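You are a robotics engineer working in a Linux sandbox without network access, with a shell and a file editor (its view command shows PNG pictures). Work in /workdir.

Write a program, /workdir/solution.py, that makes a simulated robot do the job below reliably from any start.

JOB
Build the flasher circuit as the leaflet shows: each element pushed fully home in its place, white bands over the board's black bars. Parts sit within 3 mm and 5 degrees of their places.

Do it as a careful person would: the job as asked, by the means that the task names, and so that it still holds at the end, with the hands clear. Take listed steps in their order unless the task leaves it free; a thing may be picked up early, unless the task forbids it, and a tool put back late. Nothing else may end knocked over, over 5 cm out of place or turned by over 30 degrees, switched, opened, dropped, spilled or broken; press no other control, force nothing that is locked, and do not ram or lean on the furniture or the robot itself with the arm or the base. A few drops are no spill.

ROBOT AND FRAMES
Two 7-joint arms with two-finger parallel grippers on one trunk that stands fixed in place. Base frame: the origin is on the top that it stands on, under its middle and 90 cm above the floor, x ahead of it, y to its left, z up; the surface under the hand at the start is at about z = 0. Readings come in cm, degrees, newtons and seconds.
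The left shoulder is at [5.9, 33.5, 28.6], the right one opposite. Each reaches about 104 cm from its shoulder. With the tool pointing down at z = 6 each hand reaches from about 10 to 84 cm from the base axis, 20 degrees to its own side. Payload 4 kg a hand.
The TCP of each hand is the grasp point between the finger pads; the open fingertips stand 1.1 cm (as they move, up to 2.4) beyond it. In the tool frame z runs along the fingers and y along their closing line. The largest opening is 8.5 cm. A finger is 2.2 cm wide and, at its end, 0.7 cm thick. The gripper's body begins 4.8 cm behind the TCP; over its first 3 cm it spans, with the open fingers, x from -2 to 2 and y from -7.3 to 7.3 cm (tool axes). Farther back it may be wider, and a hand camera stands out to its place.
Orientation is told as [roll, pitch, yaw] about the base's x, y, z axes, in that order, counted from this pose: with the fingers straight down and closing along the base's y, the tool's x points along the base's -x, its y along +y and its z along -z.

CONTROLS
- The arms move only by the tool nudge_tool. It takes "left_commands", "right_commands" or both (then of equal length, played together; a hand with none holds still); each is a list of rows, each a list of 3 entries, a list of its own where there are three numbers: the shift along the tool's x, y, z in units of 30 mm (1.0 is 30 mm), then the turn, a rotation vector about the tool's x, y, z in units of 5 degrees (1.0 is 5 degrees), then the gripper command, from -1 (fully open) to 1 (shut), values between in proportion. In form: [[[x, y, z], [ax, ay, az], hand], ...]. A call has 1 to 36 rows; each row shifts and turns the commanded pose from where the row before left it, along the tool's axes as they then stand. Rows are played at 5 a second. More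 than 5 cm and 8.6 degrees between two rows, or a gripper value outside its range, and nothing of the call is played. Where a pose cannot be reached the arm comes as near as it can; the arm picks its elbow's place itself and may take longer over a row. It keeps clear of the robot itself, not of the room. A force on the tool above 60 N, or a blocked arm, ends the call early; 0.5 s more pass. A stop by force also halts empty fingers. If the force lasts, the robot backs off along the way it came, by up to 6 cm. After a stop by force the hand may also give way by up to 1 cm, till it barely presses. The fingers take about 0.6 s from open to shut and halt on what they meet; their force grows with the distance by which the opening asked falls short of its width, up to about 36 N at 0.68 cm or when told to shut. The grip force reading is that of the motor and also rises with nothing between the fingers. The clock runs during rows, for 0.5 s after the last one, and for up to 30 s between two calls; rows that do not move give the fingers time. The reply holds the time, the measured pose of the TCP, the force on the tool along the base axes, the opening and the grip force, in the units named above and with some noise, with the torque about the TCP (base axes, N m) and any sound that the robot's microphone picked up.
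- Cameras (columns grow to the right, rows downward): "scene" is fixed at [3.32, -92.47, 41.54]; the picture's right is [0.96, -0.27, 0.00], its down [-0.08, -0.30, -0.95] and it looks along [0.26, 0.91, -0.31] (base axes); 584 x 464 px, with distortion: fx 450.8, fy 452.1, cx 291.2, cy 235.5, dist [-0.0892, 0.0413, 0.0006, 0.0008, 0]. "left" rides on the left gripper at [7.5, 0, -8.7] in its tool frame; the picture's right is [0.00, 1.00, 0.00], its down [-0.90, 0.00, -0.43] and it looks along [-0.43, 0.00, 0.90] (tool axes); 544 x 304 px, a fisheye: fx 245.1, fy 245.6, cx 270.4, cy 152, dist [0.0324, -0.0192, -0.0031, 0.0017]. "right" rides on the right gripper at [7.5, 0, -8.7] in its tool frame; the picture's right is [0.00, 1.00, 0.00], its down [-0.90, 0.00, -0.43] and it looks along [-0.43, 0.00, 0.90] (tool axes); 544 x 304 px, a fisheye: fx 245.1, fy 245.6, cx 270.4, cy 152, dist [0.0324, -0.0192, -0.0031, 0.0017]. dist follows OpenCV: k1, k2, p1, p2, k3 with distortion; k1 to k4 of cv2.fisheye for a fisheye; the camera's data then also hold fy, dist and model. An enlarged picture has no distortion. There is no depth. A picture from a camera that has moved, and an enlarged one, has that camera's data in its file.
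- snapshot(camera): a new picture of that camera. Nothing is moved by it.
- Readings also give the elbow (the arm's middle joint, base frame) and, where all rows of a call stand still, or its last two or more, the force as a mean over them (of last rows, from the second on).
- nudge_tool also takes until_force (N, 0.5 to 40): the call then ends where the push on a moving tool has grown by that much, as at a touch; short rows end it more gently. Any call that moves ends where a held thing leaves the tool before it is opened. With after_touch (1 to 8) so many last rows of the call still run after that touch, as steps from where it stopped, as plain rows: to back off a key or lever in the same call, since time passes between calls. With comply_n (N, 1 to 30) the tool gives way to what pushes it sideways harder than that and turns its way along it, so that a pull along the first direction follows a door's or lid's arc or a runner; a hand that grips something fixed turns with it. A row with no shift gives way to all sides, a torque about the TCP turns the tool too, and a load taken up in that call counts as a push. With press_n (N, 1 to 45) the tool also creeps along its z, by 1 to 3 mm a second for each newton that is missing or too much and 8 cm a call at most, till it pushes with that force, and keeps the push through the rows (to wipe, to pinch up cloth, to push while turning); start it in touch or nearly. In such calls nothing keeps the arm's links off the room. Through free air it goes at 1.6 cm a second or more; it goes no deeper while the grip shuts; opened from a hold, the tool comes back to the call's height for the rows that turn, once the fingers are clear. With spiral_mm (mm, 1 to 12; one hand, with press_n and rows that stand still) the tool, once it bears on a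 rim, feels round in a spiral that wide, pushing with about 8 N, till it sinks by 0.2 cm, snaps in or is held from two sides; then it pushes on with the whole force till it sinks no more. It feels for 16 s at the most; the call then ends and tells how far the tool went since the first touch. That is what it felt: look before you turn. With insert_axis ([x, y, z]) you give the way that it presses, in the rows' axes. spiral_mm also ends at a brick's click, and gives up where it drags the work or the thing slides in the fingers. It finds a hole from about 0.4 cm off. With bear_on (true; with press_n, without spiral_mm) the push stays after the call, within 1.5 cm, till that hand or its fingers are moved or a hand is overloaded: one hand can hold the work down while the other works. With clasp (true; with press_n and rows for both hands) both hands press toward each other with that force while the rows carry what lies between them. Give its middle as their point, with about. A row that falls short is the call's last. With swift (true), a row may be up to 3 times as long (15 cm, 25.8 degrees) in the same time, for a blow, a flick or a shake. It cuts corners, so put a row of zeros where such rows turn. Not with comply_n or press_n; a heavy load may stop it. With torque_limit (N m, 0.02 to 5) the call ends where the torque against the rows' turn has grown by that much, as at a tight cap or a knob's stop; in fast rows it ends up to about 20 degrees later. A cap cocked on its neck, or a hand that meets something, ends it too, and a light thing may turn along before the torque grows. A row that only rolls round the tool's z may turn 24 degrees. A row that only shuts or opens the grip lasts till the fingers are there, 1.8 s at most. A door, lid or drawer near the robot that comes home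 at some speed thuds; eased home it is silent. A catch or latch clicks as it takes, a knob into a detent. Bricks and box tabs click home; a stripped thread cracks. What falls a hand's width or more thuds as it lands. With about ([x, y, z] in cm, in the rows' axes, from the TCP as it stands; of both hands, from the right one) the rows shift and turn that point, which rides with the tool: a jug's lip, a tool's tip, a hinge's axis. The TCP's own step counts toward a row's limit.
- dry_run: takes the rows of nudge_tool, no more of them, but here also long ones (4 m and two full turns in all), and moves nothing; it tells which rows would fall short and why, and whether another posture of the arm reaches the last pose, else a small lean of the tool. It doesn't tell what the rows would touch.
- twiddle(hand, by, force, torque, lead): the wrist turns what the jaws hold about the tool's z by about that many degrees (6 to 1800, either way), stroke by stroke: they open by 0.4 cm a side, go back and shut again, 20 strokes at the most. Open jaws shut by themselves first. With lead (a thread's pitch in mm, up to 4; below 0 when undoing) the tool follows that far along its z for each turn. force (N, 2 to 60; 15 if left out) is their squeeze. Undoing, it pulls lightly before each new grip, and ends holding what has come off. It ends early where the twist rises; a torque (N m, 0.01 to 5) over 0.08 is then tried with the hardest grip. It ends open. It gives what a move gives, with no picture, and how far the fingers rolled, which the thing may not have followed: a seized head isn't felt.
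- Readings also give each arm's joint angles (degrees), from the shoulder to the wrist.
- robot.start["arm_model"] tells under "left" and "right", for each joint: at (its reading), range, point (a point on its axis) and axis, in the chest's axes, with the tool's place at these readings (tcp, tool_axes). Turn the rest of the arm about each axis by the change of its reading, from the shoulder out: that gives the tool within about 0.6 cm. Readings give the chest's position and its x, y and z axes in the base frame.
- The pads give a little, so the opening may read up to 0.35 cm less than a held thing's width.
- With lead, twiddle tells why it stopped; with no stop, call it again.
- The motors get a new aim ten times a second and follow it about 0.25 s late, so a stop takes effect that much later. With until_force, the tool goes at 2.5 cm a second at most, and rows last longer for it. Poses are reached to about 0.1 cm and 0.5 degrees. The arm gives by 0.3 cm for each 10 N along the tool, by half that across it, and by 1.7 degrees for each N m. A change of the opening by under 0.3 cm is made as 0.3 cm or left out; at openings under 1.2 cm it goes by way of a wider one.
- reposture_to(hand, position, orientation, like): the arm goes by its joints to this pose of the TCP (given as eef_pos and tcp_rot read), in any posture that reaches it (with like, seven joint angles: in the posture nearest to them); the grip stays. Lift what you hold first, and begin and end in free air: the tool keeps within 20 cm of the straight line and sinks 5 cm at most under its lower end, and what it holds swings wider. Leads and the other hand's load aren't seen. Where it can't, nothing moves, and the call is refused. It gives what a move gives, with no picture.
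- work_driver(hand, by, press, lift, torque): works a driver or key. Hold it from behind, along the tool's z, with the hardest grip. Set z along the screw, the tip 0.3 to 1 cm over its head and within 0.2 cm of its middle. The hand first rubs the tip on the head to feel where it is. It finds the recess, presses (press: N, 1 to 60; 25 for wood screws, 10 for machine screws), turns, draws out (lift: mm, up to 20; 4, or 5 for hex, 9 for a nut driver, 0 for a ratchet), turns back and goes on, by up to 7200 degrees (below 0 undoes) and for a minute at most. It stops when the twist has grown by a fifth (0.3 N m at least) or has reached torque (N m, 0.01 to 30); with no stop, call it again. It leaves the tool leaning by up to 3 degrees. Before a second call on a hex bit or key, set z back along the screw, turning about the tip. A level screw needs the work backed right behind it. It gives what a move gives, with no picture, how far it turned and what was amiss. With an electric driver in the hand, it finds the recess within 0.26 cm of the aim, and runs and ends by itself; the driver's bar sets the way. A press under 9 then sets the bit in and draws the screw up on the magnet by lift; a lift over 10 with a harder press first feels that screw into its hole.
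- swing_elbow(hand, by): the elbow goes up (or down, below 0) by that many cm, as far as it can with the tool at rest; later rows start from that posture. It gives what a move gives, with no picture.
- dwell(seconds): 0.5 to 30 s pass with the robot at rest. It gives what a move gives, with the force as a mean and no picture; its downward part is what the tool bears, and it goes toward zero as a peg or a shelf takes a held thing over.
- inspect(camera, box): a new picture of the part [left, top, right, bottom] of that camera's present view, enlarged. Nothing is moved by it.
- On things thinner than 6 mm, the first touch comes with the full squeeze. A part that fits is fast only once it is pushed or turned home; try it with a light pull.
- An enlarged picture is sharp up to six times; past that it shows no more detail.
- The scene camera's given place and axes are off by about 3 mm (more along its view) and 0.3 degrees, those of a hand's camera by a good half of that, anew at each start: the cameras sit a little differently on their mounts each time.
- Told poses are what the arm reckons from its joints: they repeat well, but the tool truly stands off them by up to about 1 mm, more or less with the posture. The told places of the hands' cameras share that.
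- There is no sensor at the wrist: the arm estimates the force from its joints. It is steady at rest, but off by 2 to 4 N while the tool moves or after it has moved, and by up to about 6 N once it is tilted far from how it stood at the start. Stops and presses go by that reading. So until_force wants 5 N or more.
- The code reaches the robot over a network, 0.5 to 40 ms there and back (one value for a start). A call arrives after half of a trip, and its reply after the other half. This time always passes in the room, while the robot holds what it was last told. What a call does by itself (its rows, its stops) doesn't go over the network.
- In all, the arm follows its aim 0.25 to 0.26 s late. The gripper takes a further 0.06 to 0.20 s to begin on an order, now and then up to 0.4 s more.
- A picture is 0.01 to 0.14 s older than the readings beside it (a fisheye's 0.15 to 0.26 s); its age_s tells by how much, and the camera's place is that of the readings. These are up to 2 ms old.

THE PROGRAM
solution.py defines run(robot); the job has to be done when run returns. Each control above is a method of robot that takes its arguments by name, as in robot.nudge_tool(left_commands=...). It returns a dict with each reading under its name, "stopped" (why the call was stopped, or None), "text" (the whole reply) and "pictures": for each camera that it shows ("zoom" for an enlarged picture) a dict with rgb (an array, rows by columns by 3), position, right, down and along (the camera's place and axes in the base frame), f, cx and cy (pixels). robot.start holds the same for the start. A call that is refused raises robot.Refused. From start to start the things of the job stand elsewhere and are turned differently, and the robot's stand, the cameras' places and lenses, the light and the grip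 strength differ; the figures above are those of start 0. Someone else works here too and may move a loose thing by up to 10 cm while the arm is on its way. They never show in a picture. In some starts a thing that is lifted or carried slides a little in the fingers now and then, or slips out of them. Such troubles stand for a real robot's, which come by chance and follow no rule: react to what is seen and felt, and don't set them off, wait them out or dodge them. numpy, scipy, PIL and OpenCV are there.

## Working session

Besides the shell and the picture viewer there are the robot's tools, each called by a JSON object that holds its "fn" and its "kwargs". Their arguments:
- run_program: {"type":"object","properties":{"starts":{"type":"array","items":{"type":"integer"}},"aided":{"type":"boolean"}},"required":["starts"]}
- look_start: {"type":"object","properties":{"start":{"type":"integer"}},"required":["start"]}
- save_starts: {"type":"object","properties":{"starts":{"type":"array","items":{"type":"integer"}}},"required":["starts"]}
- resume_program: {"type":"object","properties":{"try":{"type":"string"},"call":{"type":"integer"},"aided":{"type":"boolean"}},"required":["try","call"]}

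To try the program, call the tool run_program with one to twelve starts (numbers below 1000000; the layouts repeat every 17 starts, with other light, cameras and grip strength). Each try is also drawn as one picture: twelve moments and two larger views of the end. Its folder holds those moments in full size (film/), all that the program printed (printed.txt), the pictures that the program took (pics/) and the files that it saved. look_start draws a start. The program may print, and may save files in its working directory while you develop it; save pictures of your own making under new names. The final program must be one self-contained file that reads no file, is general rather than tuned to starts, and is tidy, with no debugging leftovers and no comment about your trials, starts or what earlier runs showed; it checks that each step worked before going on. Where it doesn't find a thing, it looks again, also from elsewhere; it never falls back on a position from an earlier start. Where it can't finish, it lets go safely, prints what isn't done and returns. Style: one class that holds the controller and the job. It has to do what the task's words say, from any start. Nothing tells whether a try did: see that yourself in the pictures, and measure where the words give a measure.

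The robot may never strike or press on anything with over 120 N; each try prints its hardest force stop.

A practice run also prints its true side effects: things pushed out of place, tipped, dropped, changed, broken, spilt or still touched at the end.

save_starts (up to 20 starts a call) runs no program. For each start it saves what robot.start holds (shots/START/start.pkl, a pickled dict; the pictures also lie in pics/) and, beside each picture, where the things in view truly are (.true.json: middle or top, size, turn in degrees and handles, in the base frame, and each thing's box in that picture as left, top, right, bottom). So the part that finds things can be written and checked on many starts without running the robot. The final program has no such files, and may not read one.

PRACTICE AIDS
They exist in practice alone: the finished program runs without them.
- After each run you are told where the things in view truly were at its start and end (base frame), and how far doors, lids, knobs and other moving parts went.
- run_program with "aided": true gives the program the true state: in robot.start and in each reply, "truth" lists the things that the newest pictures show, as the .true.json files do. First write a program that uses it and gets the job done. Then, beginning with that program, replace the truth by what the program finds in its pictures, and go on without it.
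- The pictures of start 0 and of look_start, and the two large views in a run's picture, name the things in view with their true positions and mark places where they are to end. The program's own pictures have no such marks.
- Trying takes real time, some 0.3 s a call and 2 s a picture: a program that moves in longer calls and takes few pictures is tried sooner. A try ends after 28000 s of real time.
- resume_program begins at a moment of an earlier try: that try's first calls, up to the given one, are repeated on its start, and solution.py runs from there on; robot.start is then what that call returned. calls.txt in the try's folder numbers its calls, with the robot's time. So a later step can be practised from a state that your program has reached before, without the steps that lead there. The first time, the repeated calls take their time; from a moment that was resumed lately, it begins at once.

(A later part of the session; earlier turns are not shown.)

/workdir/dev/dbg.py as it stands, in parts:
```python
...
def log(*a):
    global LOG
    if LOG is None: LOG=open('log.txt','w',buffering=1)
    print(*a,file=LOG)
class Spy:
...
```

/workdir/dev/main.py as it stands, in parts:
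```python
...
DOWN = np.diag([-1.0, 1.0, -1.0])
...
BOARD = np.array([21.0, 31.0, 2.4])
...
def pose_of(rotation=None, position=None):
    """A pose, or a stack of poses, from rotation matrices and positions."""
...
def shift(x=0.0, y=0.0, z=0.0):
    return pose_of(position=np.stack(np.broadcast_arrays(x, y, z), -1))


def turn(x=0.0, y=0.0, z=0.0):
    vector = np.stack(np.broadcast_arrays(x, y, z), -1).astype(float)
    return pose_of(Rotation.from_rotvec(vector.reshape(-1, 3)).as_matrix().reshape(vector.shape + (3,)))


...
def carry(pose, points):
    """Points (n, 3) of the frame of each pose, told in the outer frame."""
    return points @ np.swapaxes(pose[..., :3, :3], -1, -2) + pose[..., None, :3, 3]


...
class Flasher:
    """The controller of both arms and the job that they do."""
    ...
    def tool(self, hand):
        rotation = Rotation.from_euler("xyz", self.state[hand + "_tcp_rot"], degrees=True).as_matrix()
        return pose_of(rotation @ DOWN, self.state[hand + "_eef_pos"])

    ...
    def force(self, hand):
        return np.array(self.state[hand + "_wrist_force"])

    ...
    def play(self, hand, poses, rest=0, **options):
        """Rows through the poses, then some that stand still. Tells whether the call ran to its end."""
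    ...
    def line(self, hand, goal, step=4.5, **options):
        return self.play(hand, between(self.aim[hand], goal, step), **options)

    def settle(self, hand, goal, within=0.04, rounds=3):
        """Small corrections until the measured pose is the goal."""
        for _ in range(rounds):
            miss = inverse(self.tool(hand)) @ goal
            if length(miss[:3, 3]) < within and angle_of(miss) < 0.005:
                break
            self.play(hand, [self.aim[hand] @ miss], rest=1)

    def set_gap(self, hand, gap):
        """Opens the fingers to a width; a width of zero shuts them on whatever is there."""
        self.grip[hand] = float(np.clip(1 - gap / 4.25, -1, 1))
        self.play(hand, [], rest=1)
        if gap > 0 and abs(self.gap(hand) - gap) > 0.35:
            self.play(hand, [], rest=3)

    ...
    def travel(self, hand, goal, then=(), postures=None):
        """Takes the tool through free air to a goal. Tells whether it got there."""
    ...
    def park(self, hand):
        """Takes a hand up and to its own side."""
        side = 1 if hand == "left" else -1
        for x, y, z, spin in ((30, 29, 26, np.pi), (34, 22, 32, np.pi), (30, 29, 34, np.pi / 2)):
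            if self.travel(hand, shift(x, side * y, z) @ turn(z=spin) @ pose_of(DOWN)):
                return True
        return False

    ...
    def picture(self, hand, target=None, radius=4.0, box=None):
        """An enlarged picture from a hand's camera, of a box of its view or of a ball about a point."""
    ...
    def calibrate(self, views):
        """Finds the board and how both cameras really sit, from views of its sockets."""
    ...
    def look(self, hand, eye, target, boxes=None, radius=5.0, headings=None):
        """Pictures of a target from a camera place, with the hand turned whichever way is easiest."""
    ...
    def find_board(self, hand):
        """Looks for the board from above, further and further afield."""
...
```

```bash
cd /workdir && cat dev/p2_board.py
```

```text
    # ---- pictures ----

    def picture(self, hand, target=None, radius=4.0, box=None):
        """An enlarged picture from a hand's camera, of a box of its view or of a ball about a point."""
        lens = self.robot.start["pictures"][hand]
        rows, columns = lens["rgb"].shape[:2]
        if box is None:
            x, y, z = carry(inverse(self.camera_of(self.tool(hand))), target[None])[0]
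            middle = np.array([lens["cx"], lens["cy"]]) + lens["f"] * np.arctan2(np.hypot(x, y), z) * unit(np.array([x, y]))
            half = np.clip(lens["f"] * np.arctan(radius / np.sqrt(x * x + y * y + z * z)), 45, 140)
            middle = np.clip(middle, half, (columns - half, rows - half))
            box = [*(middle - half), *(middle + half)]
        shot = self.robot.inspect(camera=hand, box=[int(round(edge)) for edge in box])["pictures"]["zoom"]
        axes = Rotation.from_matrix(np.column_stack([shot["right"], shot["down"], shot["along"]])).as_matrix()
        view = Record(hand=hand, rgb=shot["rgb"], told=pose_of(axes, shot["position"]), told_f=shot["f"],
                      middle=np.array([shot["cx"], shot["cy"]]), tool=self.tool(hand), gap=self.gap(hand),
                      others=self.spheres(OTHER[hand], self.joints(OTHER[hand])), maps={})
        self.rectify(view)
        return view

    def rectify(self, view, mount=None):
        """Corrects a view by what is known of how its camera really sits."""
        mount = self.mount[view.hand] if mount is None else mount
        view.pose, view.f = view.told @ twist(mount[:6]), view.told_f * (1 + mount[6])
        view.eye = view.pose[:3, 3]

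    @staticmethod
    def camera_of(tool):
        lean = turn(y=-CAMERA_LEAN) @ turn(z=np.pi / 2)
        return tool @ shift(*CAMERA_AT) @ lean

    @staticmethod
    def tool_for(eye, target, heading, row=0.25):
        """The tool pose that puts the camera at eye and the target a little above the middle of its picture."""
        sight = unit(np.asarray(target, float) - eye)
        across = unit(np.cross(sight, [np.cos(heading), np.sin(heading), 0.0]))
        frame = pose_of(np.column_stack([np.cross(across, sight), across, sight]), eye)
        return frame @ turn(y=CAMERA_LEAN - row) @ shift(*-CAMERA_AT)

    @staticmethod
    def project(view, points):
        local = (points - view.eye) @ view.pose[:3, :3]
        return view.middle + view.f * local[..., :2] / np.maximum(local[..., 2:], 0.1)

    @staticmethod
    def ground(view, pixels, height):
        """Where the rays through pixels meet a level plane."""
        rays = np.concatenate([(pixels - view.middle) / view.f, np.ones(pixels.shape[:-1] + (1,))], -1)
        rays = rays @ view.pose[:3, :3].T
        return view.eye + rays * (height - view.eye[2]) / np.minimum(rays[..., 2:], -1e-3)

    def in_sight(self, view, points, border=3):
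        """Whether points lie in a picture and are not behind the robot's own fingers or its other arm."""
        if "free" not in view.maps:
            free = np.ones(view.rgb.shape[:2], np.uint8)
            for pose, half in self.hand_boxes(view.gap)[:-3]:
                outline = self.project(view, carry(view.tool @ pose, corners_of(half + 0.04)))
                cv2.fillConvexPoly(free, cv2.convexHull(np.clip(outline, -4000, 4000).round().astype(np.int32)), 0)
            for middle, radius in zip(view.others[0][0], view.others[1]):
                if (middle - view.eye) @ view.pose[:3, 2] > 1.5 * radius:
                    outline = self.project(view, middle + radius * unit(corners_of(np.ones(3))) * 1.1)
                    cv2.fillConvexPoly(free, cv2.convexHull(np.clip(outline, -4000, 4000).round().astype(np.int32)), 0)
            view.maps["free"] = free
        pixels = self.project(view, points)
        inside = ((pixels > border) & (pixels < np.array(view.rgb.shape[1::-1]) - 1 - border)).all(-1)
        return inside & (sample(view.maps["free"], pixels) > 0)

    @staticmethod
    def grey(view):
        if "grey" not in view.maps:
            view.maps["grey"] = cv2.GaussianBlur(view.rgb.astype(np.float32).mean(2), (0, 0), 0.7)
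        return view.maps["grey"]

    # ---- the board ----

    def sockets(self, place):
        return carry(place.frame, np.pad(PINS[place.kind], ((0, 0), (0, 1))))

    def marks(self):
        """The round black marks that are not covered by an element, in the board's frame."""
        empty = [self.sockets(place) for place in self.places if place.part is None]
        return np.vstack(empty + [np.pad(JUNCTIONS, ((0, 0), (0, 1)))])

    def spot_board(self, view):
        """The board's pose from the pattern of its sockets, anywhere in a picture; None if it isn't there."""
        grey = np.log(self.grey(view) + 5)
        size = SOCKET_RADIUS * view.f / (view.eye[2] - BOARD[2])
        spots = cv2.GaussianBlur(grey, (0, 0), 1.4 * size) - cv2.GaussianBlur(grey, (0, 0), 0.6 * size)
        rows, columns = np.nonzero((spots == cv2.dilate(spots, np.ones((7, 7)))) & (spots > 0.2))
        strongest = np.argsort(-spots[rows, columns])[:300]
        found = self.ground(view, np.stack([columns, rows], 1)[strongest].astype(float), BOARD[2])
        found, marks = found[:, 0] + 1j * found[:, 1], self.marks() @ (1, 1j, 0)
        first, second = np.nonzero(np.abs(np.abs(found[:, None] - found) - 1.9) < 0.2)
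        best, board = min(14, len(marks) * 0.55), None
        for a, b in zip(*np.nonzero(np.triu(np.abs(np.abs(marks[:, None] - marks) - 1.9) < 0.01))):
            for i, j in zip(first, second):
                spin = (found[j] - found[i]) / (marks[b] - marks[a])
                spin /= abs(spin)
                offset = found[i] - spin * marks[a]
                for tolerance in (0.7, 0.35):
                    apart = np.abs((spin * marks + offset)[:, None] - found)
                    close = apart.min(1) < tolerance
                    if close.sum() <= best:
                        break
                    model, seen = marks[close], found[apart.argmin(1)[close]]
                    spin = np.vdot(model - model.mean(), seen - seen.mean())
                    spin /= abs(spin)
                    offset = seen.mean() - spin * model.mean()
                else:
                    best, board = close.sum(), shift(offset.real, offset.imag, BOARD[2]) @ turn(z=np.angle(spin))
        return board

    def centre_marks(self, view, board, marks, search=0.55):
        """Those marks that show whole near where they are expected, and the pixels of their middles."""
        grey, covers = self.grey(view), [self.part_boxes(p.kind, p.pose)[0] for p in self.parts if p.pose is not None]
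        if self.held[view.hand] is not None:
            covers.append((view.tool @ self.held[view.hand].in_hand, HALF[self.held[view.hand].kind]))
        angles = np.linspace(0, 2 * np.pi, 24, endpoint=False)
        rays, radii = np.stack([np.cos(angles), np.sin(angles), 0 * angles], 1), np.linspace(0.05, 0.42, 38)
        grid = np.mgrid[-search:search:15j, -search:search:15j, 0:1].reshape(3, -1).T
        points = carry(board, marks)
        shown = self.in_sight(view, points, 8) & ~hidden_by(covers, view.eye, points)
        kept, pixels = [], []
        for mark, point in zip(marks[shown], points[shown]):
            inner, outer = (np.log(5 + sample(grey, self.project(view, point + grid[:, None] + radius * rays)))
                            for radius in (0.12, 0.42))
            point = point + grid[(np.quantile(outer, 0.3, axis=1) - inner.mean(1)).argmax()]
            for _ in range(3):
                profiles = sample(grey, self.project(view, point + rays[:, None] * radii[:, None]))
                dark, light = np.median(profiles[:, :4]), np.median(profiles[:, -12:])
                lit = np.clip((profiles - dark) / max(light - dark, 1.0) * 3 - 1, 0, 1)
                rim = radii[-1] - np.maximum.accumulate(lit, 1).sum(1) * 0.01
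                good = np.abs(rim - SOCKET_RADIUS) < 0.12
                for tolerance in (0.05, 0.025):
                    basis = np.c_[rays[:, :2], np.ones(len(rays))]
                    circle = np.linalg.lstsq(basis[good], rim[good], rcond=None)[0]
                    good = np.abs(basis @ circle - rim) < tolerance
                point = point + (circle[0], circle[1], 0)
            if good.sum() >= 15 and abs(circle[2] - SOCKET_RADIUS) < 0.05 and light > 1.8 * dark:
                kept.append(mark)
                pixels.append(self.project(view, point))
        return np.reshape(kept, (-1, 3)), np.reshape(pixels, (-1, 2))

    def calibrate(self, views):
        """Finds the board and how both cameras really sit, from views of its sockets."""
        seen = [(view, *self.centre_marks(view, self.board, self.marks(), 0.7)) for view in views]
        seen = [entry for entry in seen if len(entry[1]) >= 8]
        mount_spread = np.array([0.2, 0.2, 0.3, 0.004, 0.004, 0.004, 0.003])
        arm_spread = np.array([0.04, 0.04, 0.04, 0.0007, 0.0007, 0.0007])

        def unpack(values):
            board = self.board @ shift(values[0], values[1]) @ turn(z=values[2] / 20)
            return board, dict(zip(HANDS, values[3:17].reshape(2, 7) * mount_spread))

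        def misfit(values):
            board, mounts = unpack(values)
            errors = [values[3:]]
            for (view, marks, pixels), slack in zip(seen, values[17:].reshape(-1, 6)):
                self.rectify(view, mounts[view.hand] + np.r_[slack * arm_spread, 0])
                error = (self.project(view, carry(board, marks)) - pixels).ravel() / 0.3
                errors.append(error / (1 + error ** 2 / 4) ** 0.25)
            return np.concatenate(errors)

        self.board, self.mount = unpack(least_squares(misfit, np.zeros(17 + 6 * len(seen)), max_nfev=30).x)
        for view in views:
            self.rectify(view)
            view.maps.clear()

    def look(self, hand, eye, target, boxes=None, radius=5.0, headings=None):
        """Pictures of a target from a camera place, with the hand turned whichever way is easiest."""
        eye, options = np.asarray(eye, float), []
        for heading in np.arange(8) * np.pi / 4 if headings is None else headings:
            goal = self.tool_for(eye, target, heading)
            postures = self.postures(hand, goal, count=10)
            if len(postures):
                options.append((self.strain(hand, postures[:1])[0], goal, postures))
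        for _, goal, postures in sorted(options, key=lambda option: option[0])[:2]:
            if self.travel(hand, goal, postures=postures):
                if boxes is None:
                    return [self.picture(hand, np.asarray(target, float), radius)]
                return [self.picture(hand, box=box) for box in boxes]
        return []

    def find_board(self, hand):
        """Looks for the board from above, further and further afield."""
        for x, y in ((33, 0), (33, 15), (33, -15), (22, 0), (44, 0), (33, 30), (33, -30)):
            for view in self.look(hand, (x, y, 46), (x, y, 0), radius=20, headings=(0, np.pi)):
                board = self.spot_board(view)
                if board is not None:
                    self.board = board
                    return view
        return None
```

```bash
cd /workdir && python3 -c "
import pickle,numpy as np
T=pickle.load(open('allt.pkl','rb'))
print(type(T), list(T.keys()) if isinstance(T,dict) else len(T))
t=T[10]
print(type(t))
for k in (t if isinstance(t,list) else t.items()): print(k)
"; ls runs pics | head -80
```

```text
<class 'dict'> [0, 1, 2, 3, 4, 5, 6, 7, 8, 9, 10, 11, 12, 13, 14, 15, 16]
<class 'list'>
{'name': 'plug-in transistor', 'centre': [12.0, 14.9, 2.0], 'size': [3.6, 3.6, 4.0], 'yaw': 34.0, 'tilt': 0, 'foot_top_z': [0.0, 4.0], 'box': [135, -110, 149, -102]}
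{'name': 'plug-in transistor', 'centre': [49.5, -26.9, 2.0], 'size': [3.6, 3.6, 4.0], 'yaw': 84.0, 'tilt': 0, 'foot_top_z': [0.0, 4.0], 'box': [-6, 119, 14, 142]}
{'name': 'plug-in capacitor', 'centre': [49.8, 37.8, 0.9], 'size': [3.6, 1.7, 4.0], 'yaw': -101.0, 'tilt': 90, 'foot_top_z': [0.0, 1.7], 'box': [291, 97, 322, 130]}
{'name': 'plug-in capacitor', 'centre': [4.7, -14.5, 0.9], 'size': [3.6, 1.7, 4.0], 'yaw': -22.0, 'tilt': 90, 'foot_top_z': [0.0, 1.7]}
{'name': 'yellow resistor', 'centre': [8.7, 23.5, 0.9], 'size': [3.6, 1.7, 4.0], 'yaw': -115.0, 'tilt': 90, 'foot_top_z': [0.0, 1.7]}
{'name': 'yellow resistor', 'centre': [40.5, -17.1, 2.5], 'size': [3.6, 1.7, 4.0], 'yaw': 0.0, 'tilt': 0, 'foot_top_z': [0.5, 4.5], 'box': [0, 73, 21, 101]}
{'name': 'blue resistor', 'centre': [42.0, 40.3, 0.9], 'size': [3.6, 1.7, 4.0], 'yaw': -74.0, 'tilt': 90, 'foot_top_z': [0.0, 1.7], 'box': [307, 39, 342, 76]}
{'name': 'blue resistor', 'centre': [12.2, -14.5, 0.9], 'size': [3.6, 1.7, 4.0], 'yaw': -71.0, 'tilt': 90, 'foot_top_z': [0.0, 1.7]}
{'name': 'red lamp module', 'centre': [14.2, -1.5, 0.9], 'size': [3.6, 1.7, 4.5], 'yaw': -72.0, 'tilt': 90, 'foot_top_z': [0.0, 1.7], 'box': [42, -83, 82, -45]}
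{'name': 'green lamp module', 'centre': [28.1, -22.3, 2.8], 'size': [3.6, 1.7, 4.5], 'yaw': 0.0, 'tilt': 0, 'foot_top_z': [0.5, 5.0]}
{'name': 'bridging plug', 'centre': [21.9, -17.1, 2.2], 'size': [3.6, 1.7, 3.4], 'yaw': 0.0, 'tilt': 0, 'foot_top_z': [0.5, 3.9]}
{'name': 'bridging plug', 'centre': [11.5, -22.6, 0.9], 'size': [3.6, 1.7, 3.4], 'yaw': -72.0, 'tilt': 90, 'foot_top_z': [0.0, 1.7]}
{'name': 'bridging plug', 'centre': [9.9, 8.3, 0.9], 'size': [3.6, 1.7, 3.4], 'yaw': -2.0, 'tilt': 90, 'foot_top_z': [0.0, 1.7]}
{'name': 'plug-in fuse', 'centre': [33.9, 37.6, 0.9], 'size': [3.6, 1.7, 4.0], 'yaw': 76.0, 'tilt': 90, 'foot_top_z': [0.0, 1.7], 'box': [288, -21, 324, 16]}
{'name': 'plug-in diode', 'centre': [15.1, -8.3, 0.9], 'size': [3.6, 1.7, 4.0], 'yaw': -95.0, 'tilt': 90, 'foot_top_z': [0.0, 1.7], 'box': [38, -66, 57, -40]}
{'name': 'plug-in switch', 'centre': [44.6, 9.9, 0.9], 'size': [3.6, 1.7, 4.0], 'yaw': 65.0, 'tilt': 90, 'foot_top_z': [0.0, 1.7], 'box': [101, 69, 130, 106]}
pics:
a.png
b.png
c.png
mos0.png
mos1.png
mos2.png
scenes0.png
scenes1.png

runs:
002_start1
003_start0
004_start0
005_start0
005_start1
005_start2
005_start3
005_start4
005_start5
006_start10
006_start11
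006_start12
006_start13
006_start14
006_start15
006_start16
006_start6
006_start7
006_start8
006_start9
007_start0
008_start0
009_start2
009_start6
```

View /workdir/pics/mos1.png

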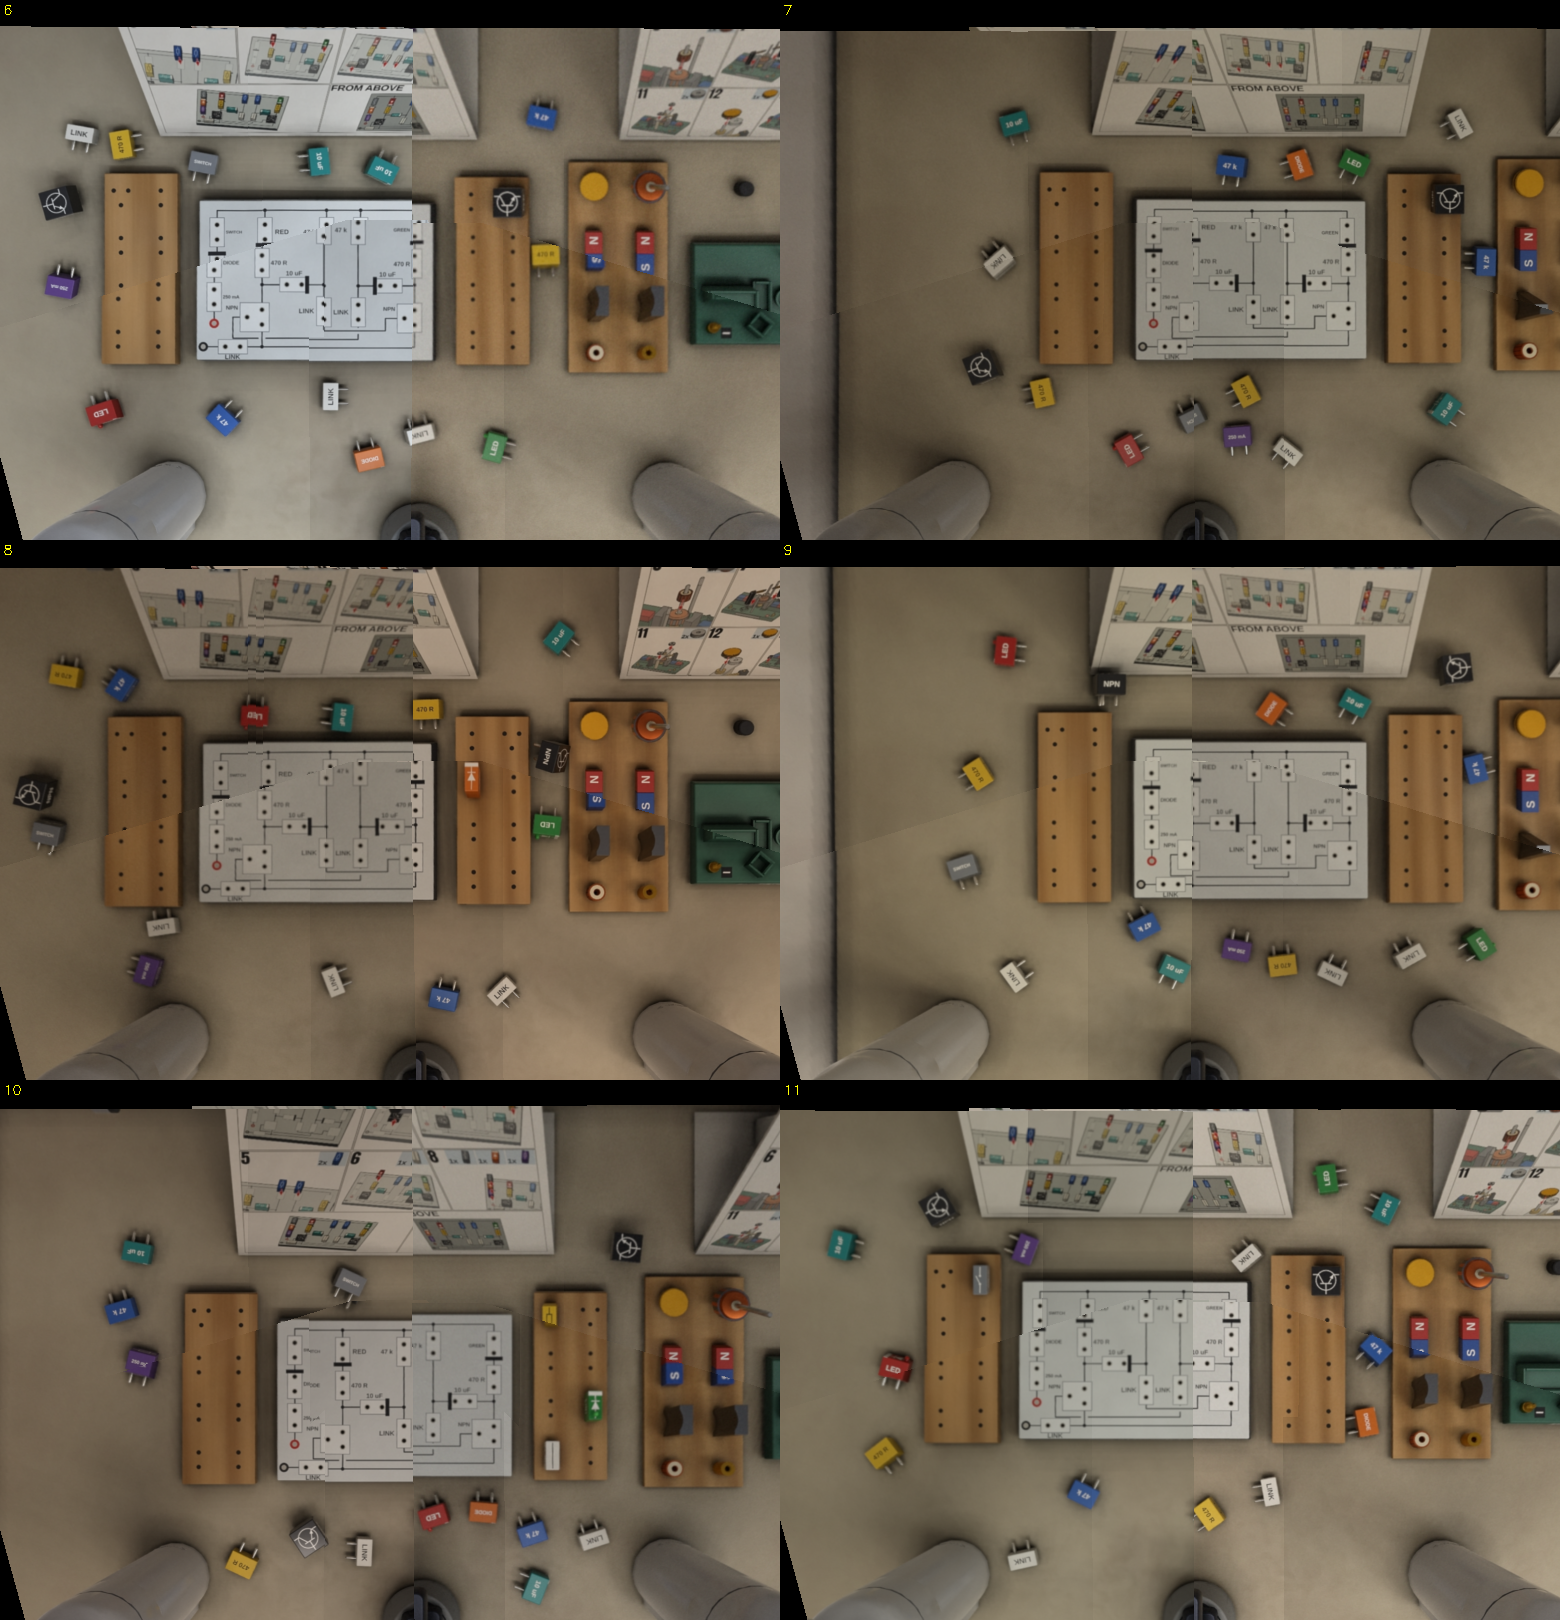

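```bash
cd /workdir && cat > dev/exp2.py <<'EOF'
import sys; sys.path.insert(0,'/workdir/dev')
from main import *
from dbg import *
def run(robot):
    spy=Spy(robot); f=Flasher(spy)
    f.park('left')
    views=[f.find_board('right')]
    B=f.board; yaw=np.arctan2(B[1,0],B[0,0])
    def at(u,v,z): return carry(f.board,np.array([[u,v,z-BOARD[2]]]))[0]
    hand,side='right',-1
    for k,(u,v) in enumerate(((-2,3),(0,2),(2,3))):
        views+=f.look(hand,at(u,side*v,22),at(0,side*3,2.4),radius=9,headings=[yaw+np.pi-k*np.pi/2])
    f.calibrate(views); log(f.board,f.mount)
    f.fixtures=[]
    def tr(name):
        for t in spy.truth or []:
            if name in t['name']: log('   truth',t['name'],t['centre'],t['yaw'],t['tilt'],t['foot_top_z'])
    # yellow resistor in the rack
    top=4.5
    grasp=shift(40.5,-17.1,top-1.6+2.4)@turn(z=np.pi)@pose_of(DOWN)
    f.travel(hand,shift(z=8)@grasp); f.set_gap(hand,3.5)
    f.line(hand,grasp,rest=2); f.settle(hand,grasp); f.set_gap(hand,0); f.play(hand,[],rest=3)
    for k in range(8):
        f.line(hand,shift(z=0.25*(k+1))@grasp,rest=2)
    f.line(hand,shift(z=6)@grasp,rest=2)
    v=f.picture(hand,f.tool(hand)[:3,3]+[0,0,-3],3); tr('yellow'); tr('block')
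    place=f.board@shift(2.0,-13.15,0)
    home=place@shift(z=2.5-1.6+2.4)@turn(z=np.pi)@pose_of(DOWN)
    log('home',home[:3,3])
    for dx,dy in ((0,0),(0.05,0),(0.1,0),(0.15,0),(0.2,0),(-0.1,0),(-0.15,0),(-0.2,0),(0,0.1),(0,0.15),(0,0.2),(0,-0.1),(0,-0.15),(0,-0.2)):
        hov=shift(dx,dy,1.8)@home
        f.line(hand,hov,rest=2); f.settle(hand,hov)
        log('== offset',dx,dy)
        f.line(hand,shift(z=-1.2)@f.aim[hand],step=0.15,until_force=8)
        log('   depth',(f.tool(hand)[:3,3]-home[:3,3]))
        if (dx,dy)==(0,0):
            for k in range(10):
                f.line(hand,shift(z=-0.2)@f.aim[hand],rest=2)
                log('   depth',(f.tool(hand)[:3,3]-home[:3,3]))
                if f.force(hand)[2]>40: break
            f.picture(hand,f.tool(hand)[:3,3]+[0,0,-3],3); tr('yellow')
            for k in range(10):
                f.line(hand,shift(z=0.3)@f.aim[hand],rest=2)
                log('   depth',(f.tool(hand)[:3,3]-home[:3,3]))
            tr('board')
        f.line(hand,shift(z=0.3)@hov,rest=1)
    hov=shift(0,0,1.8)@home
    f.line(hand,hov,rest=2); f.settle(hand,hov)
    f.line(hand,shift(z=-3.0)@f.aim[hand],step=0.2,until_force=30)
    log('   depth',(f.tool(hand)[:3,3]-home[:3,3]))
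    f.set_gap(hand,3.0); f.line(hand,shift(z=6)@home,rest=2); f.picture(hand,place[:3,3],3); tr('yellow'); tr('board')
EOF
cp dev/exp2.py solution.py
```

```text
(no output)
```

{"fn": "run_program", "kwargs": {"starts": [10], "aided": true}}

```text
start 10: the program ran to its end; ended at 161 s after 137 calls; force stops 0; side effects: none; picture: runs/010_start10/film.png
truly, at the start (base frame, cm): plug-in transistor middle [12.0, 14.9, 2.0], turned 34.0 degrees; plug-in transistor middle [49.5, -26.9, 2.0], turned 84.0 degrees; plug-in capacitor middle [49.8, 37.8, 0.9], turned -101.0 degrees; plug-in capacitor middle [4.7, -14.5, 0.9], turned -22.0 degrees; yellow resistor middle [8.7, 23.5, 0.9], turned -115.0 degrees; yellow resistor middle [40.5, -17.1, 2.5], turned 0.0 degrees; blue resistor middle [42.0, 40.3, 0.9], turned -74.0 degrees; blue resistor middle [12.2, -14.5, 0.9], turned -71.0 degrees; red lamp module middle [14.2, -1.5, 0.9], turned -72.0 degrees; green lamp module middle [28.1, -22.3, 2.8], turned 0.0 degrees; bridging plug middle [21.9, -17.1, 2.2], turned 0.0 degrees; bridging plug middle [11.5, -22.6, 0.9], turned -72.0 degrees; bridging plug middle [9.9, 8.3, 0.9], turned -2.0 degrees; plug-in fuse middle [33.9, 37.6, 0.9], turned 76.0 degrees; plug-in diode middle [15.1, -8.3, 0.9], turned -95.0 degrees; plug-in switch middle [44.6, 9.9, 0.9], turned 65.0 degrees
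truly, at the end (base frame, cm): plug-in transistor middle [12.0, 14.9, 2.0], turned 34.0 degrees; plug-in transistor middle [49.5, -26.9, 2.0], turned 84.0 degrees; plug-in capacitor middle [49.8, 37.8, 0.9], turned -101.0 degrees; plug-in capacitor middle [4.7, -14.5, 0.9], turned -22.0 degrees; yellow resistor middle [8.7, 23.5, 0.9], turned -115.0 degrees; yellow resistor middle [31.7, -9.7, 3.0], turned 0.0 degrees; blue resistor middle [42.0, 40.3, 0.9], turned -74.0 degrees; blue resistor middle [12.2, -14.5, 0.9], turned -71.0 degrees; red lamp module middle [14.2, -1.5, 0.9], turned -72.0 degrees; green lamp module middle [28.1, -22.3, 2.8], turned 0.0 degrees; bridging plug middle [21.9, -17.1, 2.2], turned 0.0 degrees; bridging plug middle [11.5, -22.6, 0.9], turned -72.0 degrees; plug-in fuse middle [33.9, 37.6, 0.9], turned 76.0 degrees; plug-in diode middle [15.1, -8.3, 0.9], turned -95.0 degrees; plug-in switch middle [44.6, 9.9, 0.9], turned 65.0 degrees; beech element block middle [31.2, -19.7, 1.0], turned -90.0 degrees
```

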